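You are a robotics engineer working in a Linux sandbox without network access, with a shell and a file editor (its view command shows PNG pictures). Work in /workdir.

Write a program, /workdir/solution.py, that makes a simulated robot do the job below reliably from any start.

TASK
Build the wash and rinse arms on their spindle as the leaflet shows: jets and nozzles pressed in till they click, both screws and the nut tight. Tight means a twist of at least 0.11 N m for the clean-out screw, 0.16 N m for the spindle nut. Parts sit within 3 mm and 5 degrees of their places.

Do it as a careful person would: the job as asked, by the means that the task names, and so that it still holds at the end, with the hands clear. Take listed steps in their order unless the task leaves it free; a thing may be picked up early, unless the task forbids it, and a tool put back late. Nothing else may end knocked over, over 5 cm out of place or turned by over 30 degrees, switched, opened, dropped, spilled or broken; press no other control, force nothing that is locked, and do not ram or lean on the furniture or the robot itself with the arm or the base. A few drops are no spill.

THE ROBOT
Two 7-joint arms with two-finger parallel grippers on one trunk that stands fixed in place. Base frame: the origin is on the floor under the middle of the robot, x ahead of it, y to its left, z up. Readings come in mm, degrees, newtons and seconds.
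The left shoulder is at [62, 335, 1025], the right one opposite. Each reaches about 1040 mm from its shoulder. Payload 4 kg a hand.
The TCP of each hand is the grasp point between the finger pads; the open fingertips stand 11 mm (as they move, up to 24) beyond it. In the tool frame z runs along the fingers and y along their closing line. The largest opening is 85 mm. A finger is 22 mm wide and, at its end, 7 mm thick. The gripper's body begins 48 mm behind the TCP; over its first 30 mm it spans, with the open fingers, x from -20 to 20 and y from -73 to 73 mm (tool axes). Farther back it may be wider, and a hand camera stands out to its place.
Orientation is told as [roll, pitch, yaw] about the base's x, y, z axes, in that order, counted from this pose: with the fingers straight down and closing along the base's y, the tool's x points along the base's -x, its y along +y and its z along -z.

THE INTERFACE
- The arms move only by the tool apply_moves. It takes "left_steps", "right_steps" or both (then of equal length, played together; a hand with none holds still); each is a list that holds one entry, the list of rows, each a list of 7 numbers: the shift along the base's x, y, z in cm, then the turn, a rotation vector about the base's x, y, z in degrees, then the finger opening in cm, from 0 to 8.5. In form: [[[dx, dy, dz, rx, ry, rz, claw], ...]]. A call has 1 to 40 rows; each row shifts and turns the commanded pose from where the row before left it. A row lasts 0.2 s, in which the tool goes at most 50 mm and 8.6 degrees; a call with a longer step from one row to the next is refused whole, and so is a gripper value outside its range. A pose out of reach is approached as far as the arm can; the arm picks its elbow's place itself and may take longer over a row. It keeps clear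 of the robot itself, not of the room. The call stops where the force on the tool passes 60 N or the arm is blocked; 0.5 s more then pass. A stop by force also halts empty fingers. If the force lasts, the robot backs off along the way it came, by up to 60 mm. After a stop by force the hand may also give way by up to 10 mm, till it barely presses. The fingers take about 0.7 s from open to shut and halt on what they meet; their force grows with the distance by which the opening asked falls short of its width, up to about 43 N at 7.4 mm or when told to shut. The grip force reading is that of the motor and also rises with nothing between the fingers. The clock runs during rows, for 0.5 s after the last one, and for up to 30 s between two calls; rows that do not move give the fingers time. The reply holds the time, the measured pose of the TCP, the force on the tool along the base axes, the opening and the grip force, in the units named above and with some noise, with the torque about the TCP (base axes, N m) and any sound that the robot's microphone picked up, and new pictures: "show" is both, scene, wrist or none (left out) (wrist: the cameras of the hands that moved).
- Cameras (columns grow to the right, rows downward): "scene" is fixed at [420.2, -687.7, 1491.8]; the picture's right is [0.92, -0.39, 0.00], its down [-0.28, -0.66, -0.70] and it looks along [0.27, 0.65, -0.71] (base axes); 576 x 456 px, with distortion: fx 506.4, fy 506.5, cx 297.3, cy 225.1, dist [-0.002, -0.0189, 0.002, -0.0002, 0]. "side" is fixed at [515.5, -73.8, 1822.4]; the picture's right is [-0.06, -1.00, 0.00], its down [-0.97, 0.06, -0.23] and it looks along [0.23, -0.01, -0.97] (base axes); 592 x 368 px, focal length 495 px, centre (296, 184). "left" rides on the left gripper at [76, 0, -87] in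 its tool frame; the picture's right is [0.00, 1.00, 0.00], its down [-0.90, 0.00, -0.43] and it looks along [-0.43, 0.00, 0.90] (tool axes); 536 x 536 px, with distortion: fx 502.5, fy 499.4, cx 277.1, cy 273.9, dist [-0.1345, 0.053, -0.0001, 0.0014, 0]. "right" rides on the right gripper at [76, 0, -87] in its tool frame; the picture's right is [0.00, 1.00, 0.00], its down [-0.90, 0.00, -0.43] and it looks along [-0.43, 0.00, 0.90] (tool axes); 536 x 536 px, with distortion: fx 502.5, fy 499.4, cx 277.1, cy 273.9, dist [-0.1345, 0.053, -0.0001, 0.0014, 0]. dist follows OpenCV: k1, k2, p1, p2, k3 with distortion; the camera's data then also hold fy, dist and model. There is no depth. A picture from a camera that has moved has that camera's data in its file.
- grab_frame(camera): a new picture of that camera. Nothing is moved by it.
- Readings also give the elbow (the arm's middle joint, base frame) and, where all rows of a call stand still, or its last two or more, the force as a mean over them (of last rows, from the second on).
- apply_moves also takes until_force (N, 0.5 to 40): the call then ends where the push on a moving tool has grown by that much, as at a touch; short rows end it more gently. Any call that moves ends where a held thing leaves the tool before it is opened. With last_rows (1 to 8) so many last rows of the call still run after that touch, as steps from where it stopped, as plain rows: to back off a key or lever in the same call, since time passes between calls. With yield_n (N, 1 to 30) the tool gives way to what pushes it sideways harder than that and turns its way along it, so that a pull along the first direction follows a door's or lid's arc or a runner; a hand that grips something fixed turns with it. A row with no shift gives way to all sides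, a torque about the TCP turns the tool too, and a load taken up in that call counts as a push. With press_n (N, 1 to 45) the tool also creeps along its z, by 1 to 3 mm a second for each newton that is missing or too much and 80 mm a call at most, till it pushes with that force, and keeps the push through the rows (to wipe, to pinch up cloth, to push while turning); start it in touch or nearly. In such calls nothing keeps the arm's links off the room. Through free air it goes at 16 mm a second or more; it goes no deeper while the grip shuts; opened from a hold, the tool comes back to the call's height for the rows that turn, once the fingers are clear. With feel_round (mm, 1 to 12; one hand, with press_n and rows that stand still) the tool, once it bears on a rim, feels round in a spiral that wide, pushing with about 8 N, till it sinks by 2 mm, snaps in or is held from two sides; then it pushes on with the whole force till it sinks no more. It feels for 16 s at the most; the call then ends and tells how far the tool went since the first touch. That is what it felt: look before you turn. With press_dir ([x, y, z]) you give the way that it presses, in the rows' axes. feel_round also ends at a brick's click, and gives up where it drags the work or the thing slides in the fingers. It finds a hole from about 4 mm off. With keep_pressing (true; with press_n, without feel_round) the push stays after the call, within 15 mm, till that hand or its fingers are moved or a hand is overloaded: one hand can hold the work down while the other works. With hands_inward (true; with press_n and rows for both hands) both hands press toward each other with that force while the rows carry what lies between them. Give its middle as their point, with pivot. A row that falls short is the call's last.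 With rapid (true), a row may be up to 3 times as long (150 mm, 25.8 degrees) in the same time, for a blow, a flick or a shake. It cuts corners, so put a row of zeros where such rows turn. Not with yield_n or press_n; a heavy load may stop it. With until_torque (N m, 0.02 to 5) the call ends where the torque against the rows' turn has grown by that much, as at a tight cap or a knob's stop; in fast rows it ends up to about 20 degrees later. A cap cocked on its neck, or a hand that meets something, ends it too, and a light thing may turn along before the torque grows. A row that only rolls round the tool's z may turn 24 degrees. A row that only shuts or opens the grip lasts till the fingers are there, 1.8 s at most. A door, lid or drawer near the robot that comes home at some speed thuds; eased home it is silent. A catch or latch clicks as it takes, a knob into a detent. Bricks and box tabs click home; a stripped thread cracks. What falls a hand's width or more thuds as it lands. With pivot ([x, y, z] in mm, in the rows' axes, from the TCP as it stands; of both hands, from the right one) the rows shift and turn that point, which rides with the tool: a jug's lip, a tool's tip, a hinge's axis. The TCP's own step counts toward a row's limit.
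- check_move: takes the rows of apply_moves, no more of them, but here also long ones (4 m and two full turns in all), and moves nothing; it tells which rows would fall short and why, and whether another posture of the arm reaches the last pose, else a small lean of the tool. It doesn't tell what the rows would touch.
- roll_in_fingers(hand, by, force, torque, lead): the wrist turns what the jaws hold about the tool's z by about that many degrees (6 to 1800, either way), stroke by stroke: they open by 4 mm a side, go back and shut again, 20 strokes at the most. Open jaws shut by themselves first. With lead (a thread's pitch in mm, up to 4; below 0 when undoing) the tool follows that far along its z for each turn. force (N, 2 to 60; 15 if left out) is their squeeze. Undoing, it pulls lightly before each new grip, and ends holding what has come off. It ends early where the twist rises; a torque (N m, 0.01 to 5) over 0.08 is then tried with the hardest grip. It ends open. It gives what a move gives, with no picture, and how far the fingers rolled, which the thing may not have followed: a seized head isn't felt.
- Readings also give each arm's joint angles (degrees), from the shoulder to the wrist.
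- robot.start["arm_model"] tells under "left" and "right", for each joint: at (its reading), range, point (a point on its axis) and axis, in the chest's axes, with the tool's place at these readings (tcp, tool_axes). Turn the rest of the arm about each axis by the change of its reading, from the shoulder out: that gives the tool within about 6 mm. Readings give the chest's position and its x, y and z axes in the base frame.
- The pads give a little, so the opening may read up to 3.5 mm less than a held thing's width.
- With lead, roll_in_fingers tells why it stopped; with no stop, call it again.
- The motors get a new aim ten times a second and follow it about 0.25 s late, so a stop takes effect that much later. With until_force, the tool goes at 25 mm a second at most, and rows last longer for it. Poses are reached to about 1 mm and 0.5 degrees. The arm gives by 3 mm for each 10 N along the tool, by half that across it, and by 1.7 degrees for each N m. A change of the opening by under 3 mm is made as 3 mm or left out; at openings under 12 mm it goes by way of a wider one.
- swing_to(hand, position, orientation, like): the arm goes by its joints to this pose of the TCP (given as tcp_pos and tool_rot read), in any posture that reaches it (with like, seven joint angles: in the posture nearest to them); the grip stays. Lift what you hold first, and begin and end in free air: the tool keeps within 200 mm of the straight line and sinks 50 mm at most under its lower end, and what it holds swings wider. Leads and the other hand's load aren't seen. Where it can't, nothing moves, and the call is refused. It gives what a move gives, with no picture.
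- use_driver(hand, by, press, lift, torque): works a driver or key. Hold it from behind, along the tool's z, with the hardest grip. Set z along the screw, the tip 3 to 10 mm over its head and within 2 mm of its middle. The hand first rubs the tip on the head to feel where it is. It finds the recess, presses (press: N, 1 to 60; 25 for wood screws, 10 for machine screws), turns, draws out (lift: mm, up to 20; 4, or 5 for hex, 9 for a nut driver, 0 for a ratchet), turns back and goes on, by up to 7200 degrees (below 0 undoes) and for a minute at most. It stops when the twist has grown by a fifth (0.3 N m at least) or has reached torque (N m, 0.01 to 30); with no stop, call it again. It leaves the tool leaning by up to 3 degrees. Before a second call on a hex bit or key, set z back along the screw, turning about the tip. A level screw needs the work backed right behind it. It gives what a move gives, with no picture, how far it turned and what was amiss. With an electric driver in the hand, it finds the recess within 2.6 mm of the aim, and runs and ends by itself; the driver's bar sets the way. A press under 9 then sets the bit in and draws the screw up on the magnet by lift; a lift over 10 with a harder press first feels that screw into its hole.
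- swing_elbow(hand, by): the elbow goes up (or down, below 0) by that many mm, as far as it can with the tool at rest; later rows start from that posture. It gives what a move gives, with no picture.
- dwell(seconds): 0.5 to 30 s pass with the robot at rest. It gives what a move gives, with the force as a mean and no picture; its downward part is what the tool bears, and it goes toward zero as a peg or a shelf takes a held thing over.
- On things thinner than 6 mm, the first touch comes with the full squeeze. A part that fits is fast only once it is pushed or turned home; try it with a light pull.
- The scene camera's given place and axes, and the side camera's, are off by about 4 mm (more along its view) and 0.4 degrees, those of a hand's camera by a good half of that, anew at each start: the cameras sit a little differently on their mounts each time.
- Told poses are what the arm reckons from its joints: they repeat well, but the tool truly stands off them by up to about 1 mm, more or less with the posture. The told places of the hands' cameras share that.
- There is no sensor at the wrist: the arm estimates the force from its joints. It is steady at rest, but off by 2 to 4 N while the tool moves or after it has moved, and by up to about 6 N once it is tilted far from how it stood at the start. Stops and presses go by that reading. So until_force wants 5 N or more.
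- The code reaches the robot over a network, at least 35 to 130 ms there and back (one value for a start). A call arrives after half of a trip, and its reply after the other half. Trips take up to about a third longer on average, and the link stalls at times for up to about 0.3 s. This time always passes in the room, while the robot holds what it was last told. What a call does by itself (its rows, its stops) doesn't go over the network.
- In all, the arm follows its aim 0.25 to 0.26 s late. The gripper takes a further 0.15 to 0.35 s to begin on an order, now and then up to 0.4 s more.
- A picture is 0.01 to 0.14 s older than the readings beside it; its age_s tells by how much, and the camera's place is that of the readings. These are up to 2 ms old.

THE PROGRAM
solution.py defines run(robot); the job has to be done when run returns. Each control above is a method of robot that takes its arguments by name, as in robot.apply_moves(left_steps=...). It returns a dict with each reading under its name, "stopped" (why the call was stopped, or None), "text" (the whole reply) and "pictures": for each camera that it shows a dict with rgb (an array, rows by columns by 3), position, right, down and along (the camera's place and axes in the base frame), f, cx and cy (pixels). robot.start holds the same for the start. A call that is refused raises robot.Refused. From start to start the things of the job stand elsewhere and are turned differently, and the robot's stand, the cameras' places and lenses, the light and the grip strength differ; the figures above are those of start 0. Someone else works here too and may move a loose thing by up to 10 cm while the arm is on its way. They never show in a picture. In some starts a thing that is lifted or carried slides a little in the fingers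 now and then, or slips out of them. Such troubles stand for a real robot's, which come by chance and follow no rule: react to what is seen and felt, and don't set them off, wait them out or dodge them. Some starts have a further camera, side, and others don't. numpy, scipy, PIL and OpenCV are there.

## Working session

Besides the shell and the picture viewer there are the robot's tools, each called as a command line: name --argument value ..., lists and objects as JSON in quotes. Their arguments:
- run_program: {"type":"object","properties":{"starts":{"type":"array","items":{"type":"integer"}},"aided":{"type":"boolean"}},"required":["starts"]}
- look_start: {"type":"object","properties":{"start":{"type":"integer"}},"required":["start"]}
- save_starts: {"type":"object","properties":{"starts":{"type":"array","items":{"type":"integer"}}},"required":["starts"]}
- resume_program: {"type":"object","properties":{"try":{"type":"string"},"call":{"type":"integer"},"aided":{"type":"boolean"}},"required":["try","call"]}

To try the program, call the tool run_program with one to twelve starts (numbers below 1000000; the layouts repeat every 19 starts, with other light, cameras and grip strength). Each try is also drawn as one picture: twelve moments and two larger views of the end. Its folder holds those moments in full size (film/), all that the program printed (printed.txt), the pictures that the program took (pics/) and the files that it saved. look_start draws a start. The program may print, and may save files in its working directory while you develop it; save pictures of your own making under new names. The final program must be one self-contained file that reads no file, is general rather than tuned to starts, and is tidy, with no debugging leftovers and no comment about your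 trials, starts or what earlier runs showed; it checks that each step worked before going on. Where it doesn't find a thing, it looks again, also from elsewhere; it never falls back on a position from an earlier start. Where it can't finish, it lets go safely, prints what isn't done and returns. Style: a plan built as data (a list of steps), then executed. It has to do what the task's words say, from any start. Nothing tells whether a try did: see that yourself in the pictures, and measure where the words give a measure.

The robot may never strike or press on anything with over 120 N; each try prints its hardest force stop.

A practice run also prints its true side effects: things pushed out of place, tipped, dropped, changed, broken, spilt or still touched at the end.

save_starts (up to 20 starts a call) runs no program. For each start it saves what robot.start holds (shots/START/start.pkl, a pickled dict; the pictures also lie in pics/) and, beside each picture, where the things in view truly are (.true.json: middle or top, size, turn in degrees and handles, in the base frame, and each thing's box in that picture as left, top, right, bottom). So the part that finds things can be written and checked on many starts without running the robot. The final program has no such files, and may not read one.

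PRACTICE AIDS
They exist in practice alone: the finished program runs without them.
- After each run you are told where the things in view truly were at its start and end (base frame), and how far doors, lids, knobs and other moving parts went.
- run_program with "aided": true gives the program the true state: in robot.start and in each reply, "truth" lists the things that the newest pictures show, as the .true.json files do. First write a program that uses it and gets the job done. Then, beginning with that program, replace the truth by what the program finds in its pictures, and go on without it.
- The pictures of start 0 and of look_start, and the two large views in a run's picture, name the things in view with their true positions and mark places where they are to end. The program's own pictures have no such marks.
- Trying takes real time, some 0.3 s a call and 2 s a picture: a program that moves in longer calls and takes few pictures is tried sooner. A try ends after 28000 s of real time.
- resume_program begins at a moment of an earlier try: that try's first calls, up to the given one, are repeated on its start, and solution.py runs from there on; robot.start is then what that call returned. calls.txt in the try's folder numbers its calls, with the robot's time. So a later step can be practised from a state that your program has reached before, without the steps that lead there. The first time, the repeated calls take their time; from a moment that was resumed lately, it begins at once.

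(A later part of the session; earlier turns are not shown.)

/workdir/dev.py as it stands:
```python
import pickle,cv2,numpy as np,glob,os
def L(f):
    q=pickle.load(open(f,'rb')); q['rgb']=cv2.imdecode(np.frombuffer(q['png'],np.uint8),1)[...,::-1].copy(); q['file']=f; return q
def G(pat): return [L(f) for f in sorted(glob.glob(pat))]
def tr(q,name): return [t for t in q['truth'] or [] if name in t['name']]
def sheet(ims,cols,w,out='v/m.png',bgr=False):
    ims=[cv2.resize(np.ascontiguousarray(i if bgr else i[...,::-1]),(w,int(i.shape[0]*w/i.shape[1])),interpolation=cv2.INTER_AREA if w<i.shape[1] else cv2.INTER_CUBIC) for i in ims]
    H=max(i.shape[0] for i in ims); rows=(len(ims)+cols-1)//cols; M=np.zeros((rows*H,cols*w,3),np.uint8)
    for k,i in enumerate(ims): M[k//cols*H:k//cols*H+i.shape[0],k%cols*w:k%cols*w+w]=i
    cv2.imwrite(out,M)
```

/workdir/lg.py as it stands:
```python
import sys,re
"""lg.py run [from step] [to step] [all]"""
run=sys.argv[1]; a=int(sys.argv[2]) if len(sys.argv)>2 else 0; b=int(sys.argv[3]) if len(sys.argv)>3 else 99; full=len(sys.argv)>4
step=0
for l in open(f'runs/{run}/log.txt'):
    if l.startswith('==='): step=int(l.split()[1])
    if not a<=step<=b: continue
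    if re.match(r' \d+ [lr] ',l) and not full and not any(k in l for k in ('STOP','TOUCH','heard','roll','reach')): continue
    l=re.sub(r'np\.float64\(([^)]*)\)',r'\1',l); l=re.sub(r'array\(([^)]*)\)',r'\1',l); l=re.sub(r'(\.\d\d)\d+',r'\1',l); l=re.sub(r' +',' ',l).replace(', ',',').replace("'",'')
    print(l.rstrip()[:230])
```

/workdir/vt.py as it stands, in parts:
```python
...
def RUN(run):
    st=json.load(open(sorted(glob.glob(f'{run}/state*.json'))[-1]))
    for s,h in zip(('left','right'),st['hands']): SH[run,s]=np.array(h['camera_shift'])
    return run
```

run_program --starts '[214,215,216,217,218,219]' --aided false

```text
start 214: the program ran to its end; ended at 432 s after 255 calls; force stops 0; side effects: none; picture: runs/029_start214/film.png
truly, at the start (base frame, mm): spindle stand middle [727.0, -63.0, 820.0], turned -77.0 degrees; thrust washer middle [676.0, 336.0, 752.0], turned -96.0 degrees; bearing bush middle [670.0, 279.0, 765.0], turned -96.0 degrees; wash arm middle [818.0, 209.0, 764.0], turned -96.0 degrees; arm spacer middle [665.0, 225.0, 759.0], turned -96.0 degrees; rinse arm middle [745.0, 217.0, 760.0], turned -96.0 degrees; top washer middle [659.0, 171.0, 752.0], turned -96.0 degrees; clean-out screw middle [790.0, -420.0, 765.0], turned -90.0 degrees; clean-out screw middle [725.0, -420.0, 765.0], turned -90.0 degrees; wash jet middle [790.0, -265.0, 759.0], turned -90.0 degrees; wash jet middle [790.0, -315.0, 759.0], turned -90.0 degrees; wash jet middle [790.0, -365.0, 759.0], turned -90.0 degrees; wash jet middle [725.0, -265.0, 759.0], turned -90.0 degrees; wash jet middle [725.0, -315.0, 759.0], turned -90.0 degrees; wash jet middle [725.0, -365.0, 759.0], turned -90.0 degrees; rinse nozzle middle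 [660.0, -265.0, 758.0], turned -90.0 degrees
truly, at the end (base frame, mm): spindle stand middle [727.0, -63.0, 820.0], turned -77.0 degrees; thrust washer middle [676.0, 336.0, 752.0], turned -96.0 degrees; bearing bush middle [670.0, 279.0, 765.0], turned -96.0 degrees; wash arm middle [818.0, 209.0, 764.0], turned -96.0 degrees; arm spacer middle [665.0, 225.0, 759.0], turned -96.0 degrees; rinse arm middle [745.0, 217.0, 760.0], turned -96.0 degrees; top washer middle [659.0, 171.0, 752.0], turned -96.0 degrees; clean-out screw middle [790.0, -420.0, 765.0], turned -90.0 degrees; clean-out screw middle [725.0, -420.0, 765.0], turned -90.0 degrees; wash jet middle [790.0, -265.0, 759.0], turned -90.0 degrees; wash jet middle [790.0, -315.0, 759.0], turned -90.0 degrees; wash jet middle [790.0, -365.0, 759.0], turned -89.0 degrees; wash jet middle [725.0, -265.0, 759.0], turned -90.0 degrees; wash jet middle [725.0, -316.0, 759.0], turned 99.0 degrees; wash jet middle [725.0, -366.0, 759.0], turned -92.0 degrees; rinse nozzle middle [660.0, -265.0, 758.0], turned -90.0 degrees
recovered wash jet 72
FAILED rinse nozzle the rinse nozzle is not to be found

start 215: the program ran to its end; ended at 482 s after 313 calls; force stops 0; side effects: none; picture: runs/029_start215/film.png
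truly, at the start (base frame, mm): spindle stand middle [707.0, -62.0, 820.0], turned -64.0 degrees; thrust washer middle [651.0, 373.0, 752.0], turned -83.0 degrees; bearing bush middle [658.0, 315.0, 765.0], turned -83.0 degrees; wash arm middle [818.0, 281.0, 764.0], turned -83.0 degrees; arm spacer middle [665.0, 262.0, 759.0], turned -83.0 degrees; rinse arm middle [744.0, 271.0, 760.0], turned -83.0 degrees; top washer middle [671.0, 208.0, 752.0], turned -83.0 degrees; clean-out screw middle [790.0, -420.0, 765.0], turned -90.0 degrees; clean-out screw middle [725.0, -420.0, 765.0], turned -90.0 degrees; wash jet middle [790.0, -265.0, 759.0], turned -90.0 degrees; wash jet middle [790.0, -315.0, 759.0], turned -90.0 degrees; wash jet middle [790.0, -365.0, 759.0], turned -90.0 degrees; wash jet middle [725.0, -265.0, 759.0], turned -90.0 degrees; wash jet middle [725.0, -315.0, 759.0], turned -90.0 degrees; wash jet middle [725.0, -365.0, 759.0], turned -90.0 degrees; rinse nozzle middle [660.0, -265.0, 758.0], turned -90.0 degrees
truly, at the end (base frame, mm): spindle stand middle [707.0, -62.0, 820.0], turned -64.0 degrees; thrust washer middle [651.0, 373.0, 752.0], turned -83.0 degrees; bearing bush middle [658.0, 315.0, 765.0], turned -83.0 degrees; wash arm middle [818.0, 281.0, 764.0], turned -83.0 degrees; arm spacer middle [665.0, 262.0, 759.0], turned -83.0 degrees; rinse arm middle [744.0, 271.0, 760.0], turned -83.0 degrees; top washer middle [671.0, 208.0, 752.0], turned -83.0 degrees; clean-out screw middle [790.0, -420.0, 765.0], turned -90.0 degrees; clean-out screw middle [725.0, -420.0, 765.0], turned -90.0 degrees; wash jet middle [790.0, -265.0, 759.0], turned -90.0 degrees; wash jet middle [790.0, -315.0, 759.0], turned -90.0 degrees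; wash jet middle [790.0, -365.0, 759.0], turned -90.0 degrees; wash jet middle [725.0, -265.0, 759.0], turned -90.0 degrees; wash jet middle [724.0, -315.0, 759.0], turned -72.0 degrees; wash jet middle [725.0, -365.0, 759.0], turned -90.0 degrees; rinse nozzle middle [660.0, -265.0, 758.0], turned -90.0 degrees
recovered wash jet 74
FAILED rinse nozzle the rinse nozzle is not to be found

start 216: the program ran to its end; ended at 275 s after 168 calls; force stops 0; side effects: none; picture: runs/029_start216/film.png
truly, at the start (base frame, mm): spindle stand middle [724.0, -69.0, 820.0], turned -81.0 degrees; thrust washer middle [651.0, 385.0, 752.0], turned -102.0 degrees; bearing bush middle [639.0, 329.0, 765.0], turned -102.0 degrees; wash arm middle [778.0, 243.0, 764.0], turned -102.0 degrees; arm spacer middle [627.0, 276.0, 759.0], turned -102.0 degrees; rinse arm middle [705.0, 259.0, 760.0], turned -102.0 degrees; top washer middle [615.0, 223.0, 752.0], turned -102.0 degrees; clean-out screw middle [790.0, -420.0, 765.0], turned -90.0 degrees; clean-out screw middle [725.0, -420.0, 765.0], turned -90.0 degrees; wash jet middle [790.0, -265.0, 759.0], turned -90.0 degrees; wash jet middle [790.0, -315.0, 759.0], turned -90.0 degrees; wash jet middle [790.0, -365.0, 759.0], turned -90.0 degrees; wash jet middle [725.0, -265.0, 759.0], turned -90.0 degrees; wash jet middle [725.0, -315.0, 759.0], turned -90.0 degrees; wash jet middle [725.0, -365.0, 759.0], turned -90.0 degrees; rinse nozzle middle [660.0, -265.0, 758.0], turned -90.0 degrees
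truly, at the end (base frame, mm): spindle stand middle [724.0, -69.0, 820.0], turned -81.0 degrees; thrust washer middle [651.0, 385.0, 752.0], turned -102.0 degrees; bearing bush middle [639.0, 329.0, 765.0], turned -102.0 degrees; wash arm middle [778.0, 243.0, 764.0], turned -102.0 degrees; arm spacer middle [627.0, 276.0, 759.0], turned -102.0 degrees; rinse arm middle [705.0, 259.0, 760.0], turned -102.0 degrees; top washer middle [615.0, 223.0, 752.0], turned -102.0 degrees; clean-out screw middle [790.0, -420.0, 765.0], turned -90.0 degrees; clean-out screw middle [725.0, -420.0, 765.0], turned -90.0 degrees; wash jet middle [790.0, -265.0, 759.0], turned -90.0 degrees; wash jet middle [790.0, -315.0, 759.0], turned -90.0 degrees; wash jet middle [790.0, -365.0, 759.0], turned -90.0 degrees; wash jet middle [725.0, -265.0, 759.0], turned -90.0 degrees; wash jet middle [725.0, -315.0, 759.0], turned -56.0 degrees; wash jet middle [725.0, -365.0, 759.0], turned -90.0 degrees; rinse nozzle middle [660.0, -265.0, 758.0], turned -90.0 degrees
recovered wash jet 72
FAILED rinse nozzle the right hand did not get through (out of reach)

start 217: the program ran to its end; ended at 361 s after 229 calls; force stops 0; side effects: wash arms jet is still touched; picture: runs/029_start217/film.png
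truly, at the start (base frame, mm): spindle stand middle [735.0, -54.0, 820.0], turned -77.0 degrees; thrust washer middle [643.0, 348.0, 752.0], turned -94.0 degrees; bearing bush middle [639.0, 290.0, 765.0], turned -94.0 degrees; wash arm middle [788.0, 225.0, 764.0], turned -94.0 degrees; arm spacer middle [635.0, 236.0, 759.0], turned -94.0 degrees; rinse arm middle [714.0, 230.0, 760.0], turned -94.0 degrees; top washer middle [631.0, 183.0, 752.0], turned -94.0 degrees; clean-out screw middle [790.0, -420.0, 765.0], turned -90.0 degrees; clean-out screw middle [725.0, -420.0, 765.0], turned -90.0 degrees; wash jet middle [790.0, -265.0, 759.0], turned -90.0 degrees; wash jet middle [790.0, -315.0, 759.0], turned -90.0 degrees; wash jet middle [790.0, -365.0, 759.0], turned -90.0 degrees; wash jet middle [725.0, -265.0, 759.0], turned -90.0 degrees; wash jet middle [725.0, -315.0, 759.0], turned -90.0 degrees; wash jet middle [725.0, -365.0, 759.0], turned -90.0 degrees; rinse nozzle middle [660.0, -265.0, 758.0], turned -90.0 degrees
truly, at the end (base frame, mm): spindle stand middle [735.0, -54.0, 820.0], turned -77.0 degrees; thrust washer middle [643.0, 348.0, 752.0], turned -94.0 degrees; bearing bush middle [639.0, 290.0, 765.0], turned -94.0 degrees; wash arm middle [788.0, 225.0, 764.0], turned -94.0 degrees; arm spacer middle [635.0, 236.0, 759.0], turned -94.0 degrees; rinse arm middle [714.0, 230.0, 760.0], turned -94.0 degrees; top washer middle [631.0, 183.0, 752.0], turned -94.0 degrees; clean-out screw middle [790.0, -421.0, 765.0], turned -90.0 degrees; clean-out screw middle [725.0, -421.0, 765.0], turned -90.0 degrees; wash jet middle [789.0, -266.0, 759.0], turned -90.0 degrees; wash jet middle [815.0, -331.0, 979.0], turned -132.0 degrees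; wash jet middle [790.0, -366.0, 759.0], turned -90.0 degrees; wash jet middle [724.0, -266.0, 759.0], turned -88.0 degrees; wash jet middle [756.0, -154.0, 748.0], turned -108.0 degrees; wash jet middle [725.0, -366.0, 759.0], turned -90.0 degrees; rinse nozzle middle [659.0, -266.0, 758.0], turned -90.0 degrees
recovered rinse nozzle 44
FAILED wash jet the hand finds no way to set the wash jet down

start 218: the program ran to its end; ended at 231 s after 173 calls; force stops 0; side effects: wash arms nozzle on the floor; picture: runs/029_start218/film.png
truly, at the start (base frame, mm): spindle stand middle [769.0, -76.0, 820.0], turned -104.0 degrees; thrust washer middle [597.0, 336.0, 752.0], turned -73.0 degrees; bearing bush middle [614.0, 281.0, 765.0], turned -73.0 degrees; wash arm middle [778.0, 274.0, 764.0], turned -73.0 degrees; arm spacer middle [630.0, 229.0, 759.0], turned -73.0 degrees; rinse arm middle [707.0, 253.0, 760.0], turned -73.0 degrees; top washer middle [646.0, 177.0, 752.0], turned -73.0 degrees; clean-out screw middle [790.0, -420.0, 765.0], turned -90.0 degrees; clean-out screw middle [725.0, -420.0, 765.0], turned -90.0 degrees; wash jet middle [790.0, -265.0, 759.0], turned -90.0 degrees; wash jet middle [790.0, -315.0, 759.0], turned -90.0 degrees; wash jet middle [790.0, -365.0, 759.0], turned -90.0 degrees; wash jet middle [725.0, -265.0, 759.0], turned -90.0 degrees; wash jet middle [725.0, -315.0, 759.0], turned -90.0 degrees; wash jet middle [725.0, -365.0, 759.0], turned -90.0 degrees; rinse nozzle middle [660.0, -265.0, 758.0], turned -90.0 degrees
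truly, at the end (base frame, mm): spindle stand middle [769.0, -76.0, 820.0], turned -104.0 degrees; thrust washer middle [597.0, 336.0, 752.0], turned -73.0 degrees; bearing bush middle [614.0, 281.0, 765.0], turned -73.0 degrees; wash arm middle [778.0, 274.0, 764.0], turned -73.0 degrees; arm spacer middle [630.0, 229.0, 759.0], turned -73.0 degrees; rinse arm middle [707.0, 253.0, 760.0], turned -73.0 degrees; top washer middle [646.0, 177.0, 752.0], turned -73.0 degrees; clean-out screw middle [790.0, -420.0, 765.0], turned -90.0 degrees; clean-out screw middle [725.0, -420.0, 765.0], turned -90.0 degrees; wash jet middle [790.0, -265.0, 759.0], turned -90.0 degrees; wash jet middle [790.0, -315.0, 759.0], turned -90.0 degrees; wash jet middle [790.0, -365.0, 759.0], turned -90.0 degrees; wash jet middle [725.0, -265.0, 759.0], turned -90.0 degrees; wash jet middle [725.0, -315.0, 759.0], turned -90.0 degrees; wash jet middle [725.0, -365.0, 759.0], turned -90.0 degrees; rinse nozzle middle [660.0, -265.0, 758.0], turned -90.0 degrees
FAILED rinse nozzle the rinse nozzle is not to be found

start 219: the program ran to its end; ended at 190 s after 119 calls; force stops 0; side effects: none; picture: runs/029_start219/film.png
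truly, at the start (base frame, mm): spindle stand middle [717.0, -100.0, 820.0], turned -79.0 degrees; thrust washer middle [713.0, 376.0, 752.0], turned -113.0 degrees; bearing bush middle [690.0, 322.0, 765.0], turned -113.0 degrees; wash arm middle [810.0, 212.0, 764.0], turned -113.0 degrees; arm spacer middle [669.0, 273.0, 759.0], turned -113.0 degrees; rinse arm middle [742.0, 241.0, 760.0], turned -113.0 degrees; top washer middle [647.0, 223.0, 752.0], turned -113.0 degrees; clean-out screw middle [790.0, -420.0, 765.0], turned -90.0 degrees; clean-out screw middle [725.0, -420.0, 765.0], turned -90.0 degrees; wash jet middle [790.0, -265.0, 759.0], turned -90.0 degrees; wash jet middle [790.0, -315.0, 759.0], turned -90.0 degrees; wash jet middle [790.0, -365.0, 759.0], turned -90.0 degrees; wash jet middle [725.0, -265.0, 759.0], turned -90.0 degrees; wash jet middle [725.0, -315.0, 759.0], turned -90.0 degrees; wash jet middle [725.0, -365.0, 759.0], turned -90.0 degrees; rinse nozzle middle [660.0, -265.0, 758.0], turned -90.0 degrees
truly, at the end (base frame, mm): spindle stand middle [717.0, -100.0, 820.0], turned -79.0 degrees; thrust washer middle [713.0, 376.0, 752.0], turned -113.0 degrees; bearing bush middle [690.0, 322.0, 765.0], turned -113.0 degrees; wash arm middle [810.0, 212.0, 764.0], turned -113.0 degrees; arm spacer middle [669.0, 273.0, 759.0], turned -113.0 degrees; rinse arm middle [742.0, 241.0, 760.0], turned -113.0 degrees; top washer middle [647.0, 223.0, 752.0], turned -113.0 degrees; clean-out screw middle [790.0, -420.0, 765.0], turned -90.0 degrees; clean-out screw middle [725.0, -420.0, 765.0], turned -90.0 degrees; wash jet middle [790.0, -265.0, 759.0], turned -90.0 degrees; wash jet middle [790.0, -315.0, 759.0], turned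 -90.0 degrees; wash jet middle [790.0, -365.0, 759.0], turned -90.0 degrees; wash jet middle [725.0, -264.0, 759.0], turned -90.0 degrees; wash jet middle [716.0, -279.0, 756.0], turned -107.0 degrees; wash jet middle [725.0, -365.0, 759.0], turned -90.0 degrees; rinse nozzle middle [660.0, -265.0, 758.0], turned -90.0 degrees
FAILED wash jet the wash jet lies where the fingers cannot take it
```

```bash
cd /workdir; for n in 214 215 216 217 218 219; do echo "######## $n"; python lg.py 029_start$n 0 9 | grep -v "TRUE\|^calib\|^ \[\|^stand\|^near\|^held\|^find\|until_force\| swin " | cut -c1-200 | awk '!s[$0]++' | head -28; done
```

```text
######## 214
=== 0 wash jet call 12
DROP wash jet 91 [ 724. -315. 769.]
locate wash jet [ 772. -366. 754.] [ 772.6 -366.5 756.6] [0.3 0.59 0.75] 0.42
ways 258 [ 580. -345. 740.] [(19.1,-57,5,51,-90),(19.6,-42,5,50,-90),(19.7,-87,5,53,-90),(20.1,-72,10,55,-90),(20.4,-102,5,54,-90),(20.9,-27,5,49,-90)]
CHECK [8.2,59.2,51.3,26.9,-40.1,98.5,-108.6] every row is in reach
hold [-9. 0. 18.7]
CHECK [-32.7,73.1,-71.6,32.8,17.5,117.2,107.1] every row is in reach
set down -60 51.26 -90 3.95
locate wash jet [ 579. -349. 754.] [ 579.1 -347.6 747. ] [ 0.47 -0.88 0.04] 0.46
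ways 428 [ 580. -295. 740.] [(3.1,-62,30,60,0),(3.3,-62,35,55,0),(3.3,-62,40,50,0),(4.1,-62,60,-30,0),(4.4,-62,55,-35,0),(4.8,-62,50,-40,0)]
CHECK [-19.2,38.6,-59.4,90.7,63.2,82.4,64.7] every row is in reach
hold [ 1.5 -0. 21.2]
CHECK [7.5,14.8,-1.0,141.3,-12.7,-36.5,6.1] every row is in reach
set down 0 60.0 0 4.41
locate wash jet [ 581. -295. 754.] [ 580.9 -295.2 753. ] [ 0.02 -0.03 -1. ] 0.47
RECOVERED wash jet 72 141
=== 1 rinse nozzle call 99
DROP rinse nozzle 116 [ 659. -415. 768.]
 111 r 1 [663.1,-422.7,900.9] [0.1,20.0,-179.8] F[0.3,-0.4,1.3] Tz0.21 w22.4 t205.9/202 heard: thud
locate rinse nozzle [ 767. -587. 753.] [ 770.2 -590. 746.5] [ 0.53 -0.84 0.05] 0.47
ways 107 [ 580. -345. 740.] [(4.5,-58,30,60,0),(4.5,-58,40,50,0),(4.6,-58,35,55,0),(5.0,-58,60,-30,0),(5.4,-58,55,-35,0),(5.9,-58,50,-40,0)]
CHECK [-29.3,61.4,-65.4,46.1,81.3,83.1,109.8] every row is in reach
hold [ 1. 0. 22.7]
CHECK [-25.1,16.6,-25.2,141.2,-4.4,-36.5,10.3] right hand would fall short: row 1 (row 1: joint 4 at its end (1 is at the shoulder); short by 63.0 mm and 0.0 degrees; another posture of the arm reache
CHECK [-79.2,48.0,-75.6,126.7,25.6,-4.1,32.5] every row is in reach
set down 30 60.0 0 3.99
locate rinse nozzle [ 752. -678. 753.] [ 744.1 -677. 749.8] [ 0.4 -0.2 -0.89] 0.12
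TROUBLE the rinse nozzle is not to be found
######## 215
=== 0 wash jet call 12
DROP wash jet 48 [ 725. -315. 769.]
locate wash jet [ 690. -301. 754.] [ 689.7 -302.4 754.3] [ 0. -0.03 1. ] 0.46
ways 313 [ 580. -345. 740.] [(14.7,-174,5,60,-115),(14.7,171,5,60,-115),(14.7,156,5,60,-115),(14.8,141,5,60,-115),(14.9,-129,5,60,-115),(14.9,-174,10,55,-115)]
CHECK [2.3,56.8,-1.5,25.3,1.7,102.8,3.0] every row is in reach
hold [-4.5 0. 19.2]
CHECK [54.9,60.1,61.8,73.7,9.6,77.6,-99.6] every row is in reach
set down 90 60.0 -115 4.68
locate wash jet [ 581. -338. 754.] [ 580.8 -340.1 747.1] [0.05 1. 0.01] 0.45
ways 428 [ 570. -385. 740.] [(2.9,87,30,60,0),(3.1,87,35,55,0),(3.2,87,40,50,0),(4.2,87,60,-30,0),(4.5,87,55,-35,0),(5.0,87,50,-40,0)]
CHECK [-2.7,37.1,29.2,75.6,-43.8,87.6,-56.0] every row is in reach
hold [ 1.5 0. 21.2]
CHECK [-53.3,21.5,-48.6,140.9,-4.1,-34.8,20.4] right hand would fall short: row 1 (row 1: joint 4 at its end (1 is at the shoulder); short by 84.0 mm and 0.0 degrees; another posture of the arm reache
CHECK [-86.0,52.1,-78.7,124.1,7.1,3.1,55.9] every row is in reach
set down 30 60.0 0 2.93
locate wash jet [ 573. -382. 754.] [ 571.9 -383.3 753.2] [ 0.03 -0.03 -1. ] 0.48
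RECOVERED wash jet 74 132
=== 1 rinse nozzle call 101
DROP rinse nozzle 50 [ 660. -415. 768.]
locate rinse nozzle [ 574. -622. 753.] [ 573.5 -623.7 745.2] [ 0.97 -0.2 0.15] 0.46
ways 362 [ 580. -345. 740.] [(4.7,-12,40,50,0),(4.7,-12,30,60,0),(4.7,-12,35,55,0),(4.9,-12,60,-30,0),(5.3,-12,55,-35,0),(5.8,-12,50,-40,0)]
CHECK [0.7,27.9,57.0,108.9,-76.9,45.3,-91.1] every row is in reach
hold [ 2.5 0. 22.7]
REFUSED it found no way there; nothing moved
CHECK [34.4,70.8,75.9,37.8,-18.4,115.5,-103.1] every row is in reach
set down -120 50.0 0 3.62
locate rinse nozzle [ 757. -676. 753.] [ 748.5 -675.8 746.9] [-0.38 0.21 0.9 ] 0.13
locate rinse nozzle [ 824. -679. 753.] [ 816. -675. 748.5] [ 0.4 -0.2 -0.9] 0.12
######## 216
=== 0 wash jet call 12
DROP wash jet 48 [ 724. -315. 769.]
locate wash jet [ 685. -306. 754.] [ 684.3 -307.5 755.4] [0. 0. 1.] 0.48
ways 315 [ 580. -345. 740.] [(14.7,180,5,60,-115),(14.7,165,5,60,-115),(14.7,-165,5,60,-115),(14.8,150,5,60,-115),(14.8,-150,5,60,-115),(14.8,-135,5,60,-115)]
CHECK [1.3,54.9,-2.4,29.4,1.8,100.5,-2.8] every row is in reach
hold [-4.5 0. 19.2]
CHECK [54.7,59.9,61.1,73.7,10.3,77.7,-100.6] every row is in reach
set down 90 60.0 -115 3.96
locate wash jet [ 576. -341. 754.] [ 575.8 -341.9 747.4] [-0.01 1. -0.02] 0.45
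ways 428 [ 580. -395. 740.] [(2.9,90,30,60,0),(3.1,90,35,55,0),(3.2,90,40,50,0),(4.2,90,60,-30,0),(4.5,90,55,-35,0),(5.0,90,50,-40,0)]
CHECK [-7.6,37.1,20.7,73.7,-39.0,87.4,-56.1] every row is in reach
hold [ 1.5 -0. 21.2]
CHECK [-52.2,21.9,-45.4,138.8,-0.4,-33.2,17.9] every row is in reach
set down 0 60.0 0 3.45
locate wash jet [ 581. -394. 754.] [ 580.3 -393.8 753.2] [ 0.02 0.05 -1. ] 0.47
RECOVERED wash jet 72 124
=== 1 rinse nozzle call 99
DROP rinse nozzle 106 [ 659. -414. 768.]
 111 r 1 [652.2,-422.1,890.0] [-0.1,20.1,180.0] F[0.3,-0.3,1.9] Tz-0.13 w22.3 t184.7/180 heard: thud
locate rinse nozzle [ 626. -510. 753.] [ 625.4 -511.8 747.5] [ 0.72 0.7 -0.01] 0.45
ways 374 [ 580. -345. 740.] [(4.6,44,40,50,0),(4.6,44,30,60,0),(4.6,44,35,55,0),(4.9,44,60,-30,0),(5.4,44,55,-35,0),(5.9,44,50,-40,0)]
CHECK [-15.3,40.2,41.7,81.2,-66.1,82.7,-65.6] every row is in reach
hold [ 2.5 0. 22.7]
REFUSED it found no way there; nothing moved
CHECK [73.9,30.6,74.2,125.4,27.0,5.5,-69.2] every row is in reach
TROUBLE the rinse nozzle does not sit in the fingers
 143 r 8 [383.8,-323.8,965.3] [0.0,34.7,-177.8] F[1.5,0.3,2.1] Tz-0.09 w85.3 t240.1/229 right hand out of reach,approached as far as the arm can: row 8 (row 8: joint 4 at its end (1 is at the shoulder
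TROUBLE the right hand did not get through (out of reach)
######## 217
=== 0 rinse nozzle call 12
DROP rinse nozzle 112 [ 659. -416. 768.]
 23 r 1 [657.7,-422.3,896.6] [-0.2,19.8,-179.9] F[0.3,0.2,-0.9] Tz0.01 w22.4 t37.3/35 heard: thud
locate rinse nozzle [ 616. -491. 753.] [ 616.3 -490.6 746.2] [0.47 0.87 0.13] 0.46
ways 382 [ 580. -345. 740.] [(4.5,62,30,60,0),(4.5,62,40,50,0),(4.5,62,35,55,0),(5.0,62,60,-30,0),(5.4,62,55,-35,0),(5.9,62,50,-40,0)]
CHECK [-14.9,41.9,35.8,69.1,-51.7,87.7,-65.4] every row is in reach
hold [ 1. -0. 22.7]
REFUSED it found no way there; nothing moved
CHECK [-79.3,48.0,-75.9,126.4,25.0,-3.3,33.0] every row is in reach
set down 30 60.0 0 5.59
locate rinse nozzle [ 577. -347. 753.] [ 580.3 -346.2 751.9] [-0.09 -0.01 -1. ] 0.55
RECOVERED rinse nozzle 44 76
=== 1 wash jet call 71
DROP wash jet 102 [ 724. -317. 769.]
 83 r 1 [733.8,-312.6,888.3] [0.1,24.9,-180.0] F[-0.6,-1.3,0.8] Tz0.26 w24.5 t133.2/133 heard: thud
locate wash jet [ 821. -327. 754.] [ 816.8 -327.5 754.9] [0. 0. 1.] 0.47
ways 161 [ 580. -345. 740.] [(15.2,-45,60,-5,115),(15.4,-45,55,-10,115),(15.4,0,60,-5,115),(15.5,-15,50,-15,115),(15.6,30,50,-15,115),(15.6,-30,50,-15,115)]
CHECK [46.9,60.9,61.8,71.6,3.5,34.0,-68.3] every row is in reach
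hold [-5.5 -0. 19.2]
TROUBLE the hand finds no way to set the wash jet down
locate wash jet [ 818. -329. 754.] [ 817.4 -328.5 755.3] [0. 0. 1.] 0.46
ways 160 [ 580. -345. 740.] [(15.2,-45,60,-5,115),(15.3,-30,55,-10,115),(15.4,-45,55,-10,115),(15.5,-15,50,-15,115),(15.5,-15,60,-5,115),(15.6,30,50,-15,115)]
CHECK [46.6,60.8,61.3,71.4,4.7,34.1,-69.5] every row is in reach
locate wash jet [ 819. -330. 754.] [ 816.7 -329.5 755. ] [0. 0. 1.] 0.45
ways 161 [ 580. -345. 740.] [(15.1,-15,60,-5,115),(15.2,-45,60,-5,115),(15.3,-30,55,-10,115),(15.4,-45,55,-10,115),(15.4,-15,55,-10,115),(15.5,-15,50,-15,115)]
CHECK [30.7,41.5,36.1,95.6,-16.4,-7.4,-12.1] every row is in reach
locate wash jet [ 818. -331. 754.] [ 816.2 -330.8 754.6] [0. 0. 1.] 0.46
ways 161 [ 580. -345. 740.] [(15.1,-15,60,-5,115),(15.2,-45,60,-5,115),(15.3,-15,55,-10,115),(15.3,-30,55,-10,115),(15.4,-45,55,-10,115),(15.5,-15,50,-15,115)]
######## 218
=== 0 rinse nozzle call 12
DROP rinse nozzle 67 [ 660. -415. 768.]
 24 r 8 [600.3,-344.8,1030.6] [-0.3,35.1,179.8] F[-1.6,0.2,-0.6] Tz0.21 w85.3 t39.2/38 heard: thud,thud
locate rinse nozzle [ 842. -677. 753.] [ 834. -676.5 748.6] [ 0.41 -0.17 -0.9 ] 0.15
TROUBLE the rinse nozzle is not to be found
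locate rinse nozzle [ 755. -679. 753.] [ 747.1 -676.4 748.7] [ 0.38 -0.18 -0.91] 0.14
locate rinse nozzle [ 712. -680. 753.] [ 703.9 -676.4 748.7] [ 0.36 -0.18 -0.91] 0.15
locate rinse nozzle [ 843. -677. 753.] [ 834.4 -676.4 748.8] [ 0.39 -0.19 -0.9 ] 0.15
locate rinse nozzle [ 713. -680. 753.] [ 705.2 -676.2 748.5] [ 0.36 -0.18 -0.91] 0.15
locate rinse nozzle [ 842. -677. 753.] [ 834.2 -676.5 748.8] [ 0.38 -0.16 -0.91] 0.15
locate rinse nozzle [ 714. -678. 753.] [ 706. -676.2 748. ] [ 0.39 -0.19 -0.9 ] 0.12
locate rinse nozzle [ 843. -677. 753.] [ 835. -676.6 748. ] [ 0.41 -0.17 -0.9 ] 0.15
locate rinse nozzle [ 713. -678. 753.] [ 705. -676.5 748.6] [ 0.36 -0.21 -0.91] 0.14
locate rinse nozzle [ 844. -677. 753.] [ 835.5 -676.3 748.6] [ 0.39 -0.16 -0.91] 0.14
FAILED rinse nozzle the rinse nozzle is not to be found
######## 219
=== 0 wash jet call 12
DROP wash jet 125 [ 725. -315. 769.]
 23 r 1 [726.9,-318.2,912.0] [-0.3,24.8,-180.0] F[1.2,1.4,-3.2] Tz-0.18 w24.0 t38.7/35 heard: thud
locate wash jet [ 719. -280. 754.] [ 720.1 -280.7 755.6] [-0.96 0.28 -0. ] 0.44
ways 344 [ 580. -345. 740.] [(22.7,149,5,-5,-90),(22.8,-16,10,10,-90),(22.9,179,5,-5,-90),(23.4,14,5,4,-90),(23.4,149,5,5,90),(23.4,134,5,-4,-90)]
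CHECK [2.0,57.9,-4.7,23.0,1.2,103.2,-20.8] every row is in reach
hold [ 3.5 -0. 18.7]
TROUBLE the wash jet does not go between the fingers
locate wash jet [ 719. -282. 754.] [ 720.1 -280.9 755.7] [-0.96 0.28 -0.03] 0.44
ways 344 [ 580. -345. 740.] [(23.2,-16,10,10,-90),(23.3,149,5,-5,-90),(23.4,14,5,4,-90),(23.6,179,5,-5,-90),(23.7,-1,5,5,-90),(23.7,-46,5,4,-90)]
CHECK [6.9,43.7,1.7,52.4,2.7,74.5,-22.9] every row is in reach
hold [ 4.5 0. 20.7]
locate wash jet [ 719. -282. 754.] [ 720.2 -280.8 755.7] [-0.95 0.3 -0. ] 0.44
ways 344 [ 580. -345. 740.] [(23.2,-17,10,10,-90),(23.3,148,5,-5,-90),(23.4,13,5,4,-90),(23.5,-2,5,5,-90),(23.6,178,5,-5,-90),(23.7,-32,5,5,-90)]
CHECK [3.3,48.5,-1.6,42.5,0.4,83.9,-21.9] every row is in reach
hold [ 4. 0. 20.7]
locate wash jet [ 719. -281. 754.] [ 720.4 -280.8 755.2] [-0.96 0.28 -0. ] 0.44
ways 344 [ 580. -345. 740.] [(23.1,14,5,4,-90),(23.2,-1,5,5,-90),(23.3,-16,5,5,-90),(23.4,-31,5,5,-90),(23.5,-46,5,4,-90),(24.1,29,5,4,-90)]
CHECK [2.3,57.7,-1.4,24.2,-2.2,107.6,-20.0] every row is in reach
hold [ 2.5 0. 19.2]
locate wash jet [ 719. -281. 754.] [ 720.2 -280.8 755.7] [-0.95 0.3 -0. ] 0.44
ways 344 [ 580. -345. 740.] [(24.2,148,5,-5,-90),(24.2,178,5,-5,-90),(24.6,-17,10,10,-90),(24.8,88,5,-1,-90),(24.9,148,5,5,90),(24.9,178,5,5,90)]
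CHECK [6.1,56.8,1.6,25.4,1.7,101.6,-22.4] every row is in reach
hold [ 4. -0. 19.7]
locate wash jet [ 718. -281. 754.] [ 720.2 -280.6 755.8] [-0.96 0.28 -0. ] 0.45
ways 344 [ 580. -345. 740.] [(24.1,149,5,-5,-90),(24.2,14,5,4,-90),(24.3,-16,10,10,-90),(24.3,179,5,-5,-90),(24.4,-46,5,4,-90),(24.5,-1,5,5,-90)]
TROUBLE the wash jet lies where the fingers cannot take it
FAILED wash jet the wash jet lies where the fingers cannot take it
```

```bash
cd /workdir && python lg.py 029_start216 1 1 all | grep -A22 "^hold" | cut -c1-190 | head -30; cat > x.py <<'E'
from vt import *
ims=[]
for n,call in ((214,140),(215,140),(216,0)):
    run=RUN(f'runs/029_start{n}')
    fs=sorted(glob.glob(f'{run}/p*_regrip.pkl')); f=fs[-1]; q=L(f); ims.append(q['rgb'])
    nxt=[g for g in sorted(glob.glob(f'{run}/p*_hunt.pkl')) if g>f]
    print(f,nxt[:1])
    if nxt: ims.append(L(nxt[0])['rgb'])
sheet(ims,3,536)
E
python x.py
```

```text
hold [ 2.5 0. 22.7]
 126 r 2 [616.7,-520.5,795.4] [0.0,-40.3,44.0] F[1.7,2.3,1.5] Tz-0.22 w21.6 t211.3/205
 127 r 8 {until_force: 9} [616.6,-521.2,765.9] [0.0,-40.2,44.0] F[3.6,1.1,2.1] Tz0.13 w21.6 t213.4/206
 128 r 1 [616.5,-521.1,766.7] [0.0,-40.3,44.0] F[2.9,0.7,3.1] Tz0.05 w14.0 t214.6/207
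 129 r 6 [615.8,-520.4,810.7] [0.2,-39.8,44.4] F[2.0,1.2,-0.6] Tz-0.02 w14.0 t216.5/209
 131 r 6 [615.9,-519.9,990.7] [0.1,-39.8,44.3] F[1.1,1.3,-2.0] Tz-0.22 w14.0 t218.3/212
REFUSED it found no way there; nothing moved
 132 r swin {position: [563.6,-335.5,990.0],orientation: [0.0,50.0,150.0]} [563.3,-335.2,989.7] [0.1,50.2,149.9] F[0.0,-1.9,1.3] Tz0.16 w0.0 t224.9/217 heard: thud STOP e held thing left the
CHECK [73.9,30.6,74.2,125.4,27.0,5.5,-69.2] every row is in reach
 134 r 8 [563.0,-335.0,775.7] [0.1,50.2,149.9] F[1.0,-1.8,2.9] Tz0.0 w0.0 t227.1/219
 135 r 1 [563.0,-334.8,777.1] [0.0,50.2,149.9] F[1.4,-3.3,1.5] Tz0.07 w10.1 t228.7/220
 136 r 4 [562.8,-335.0,816.8] [0.0,50.2,150.0] F[1.1,-1.5,-0.7] Tz0.04 w10.1 t230.1/221
TROUBLE the rinse nozzle does not sit in the fingers
 137 r 2 [563.6,-334.8,850.5] [0.0,50.2,149.9] F[0.8,-0.8,-0.4] Tz-0.1 w10.1 t231.1/222
 138 r 6 [600.0,-345.1,1030.8] [0.0,35.0,-179.9] F[1.5,0.4,-0.5] Tz-0.16 w85.3 t233.8/224
 139 r 4 [503.6,-343.7,1015.4] [0.1,34.9,178.9] F[1.6,-0.1,0.5] Tz-0.15 w85.3 t235.2/224
 141 r 5 [497.2,-214.5,944.5] [0.0,34.7,-177.8] F[0.7,0.8,2.0] Tz-0.1 w85.3 t237.4/226
 143 r 8 [383.8,-323.8,965.3] [0.0,34.7,-177.8] F[1.5,0.3,2.1] Tz-0.09 w85.3 t240.1/229 right hand out of reach,approached as far as the arm can: row 8 (row 8: joint 4 at its end (1 is at th
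TROUBLE the right hand did not get through (out of reach)
 144 r 7 [600.7,-344.9,1029.9] [0.2,35.0,179.9] F[1.4,-0.3,0.5] Tz-0.13 w85.3 t242.0/230
 145 r 4 [503.6,-343.3,1014.7] [0.1,35.2,178.8] F[2.4,0.1,1.0] Tz-0.05 w85.3 t243.4/231
 147 r 5 [497.6,-215.5,945.4] [0.0,35.0,-178.1] F[0.6,0.6,1.4] Tz-0.25 w85.3 t245.4/233
 149 r 8 [383.4,-324.5,966.8] [-0.1,34.7,-178.0] F[1.8,0.4,1.2] Tz-0.07 w85.3 t248.8/235 right hand out of reach,approached as far as the arm can: row 8 (row 8: joint 4 at its end (1 is at t
runs/029_start214/p130_r_regrip.pkl ['runs/029_start214/p144_r_hunt.pkl']
runs/029_start215/p138_r_regrip.pkl ['runs/029_start215/p150_r_hunt.pkl']
runs/029_start216/p130_r_regrip.pkl ['runs/029_start216/p140_r_hunt.pkl']
```

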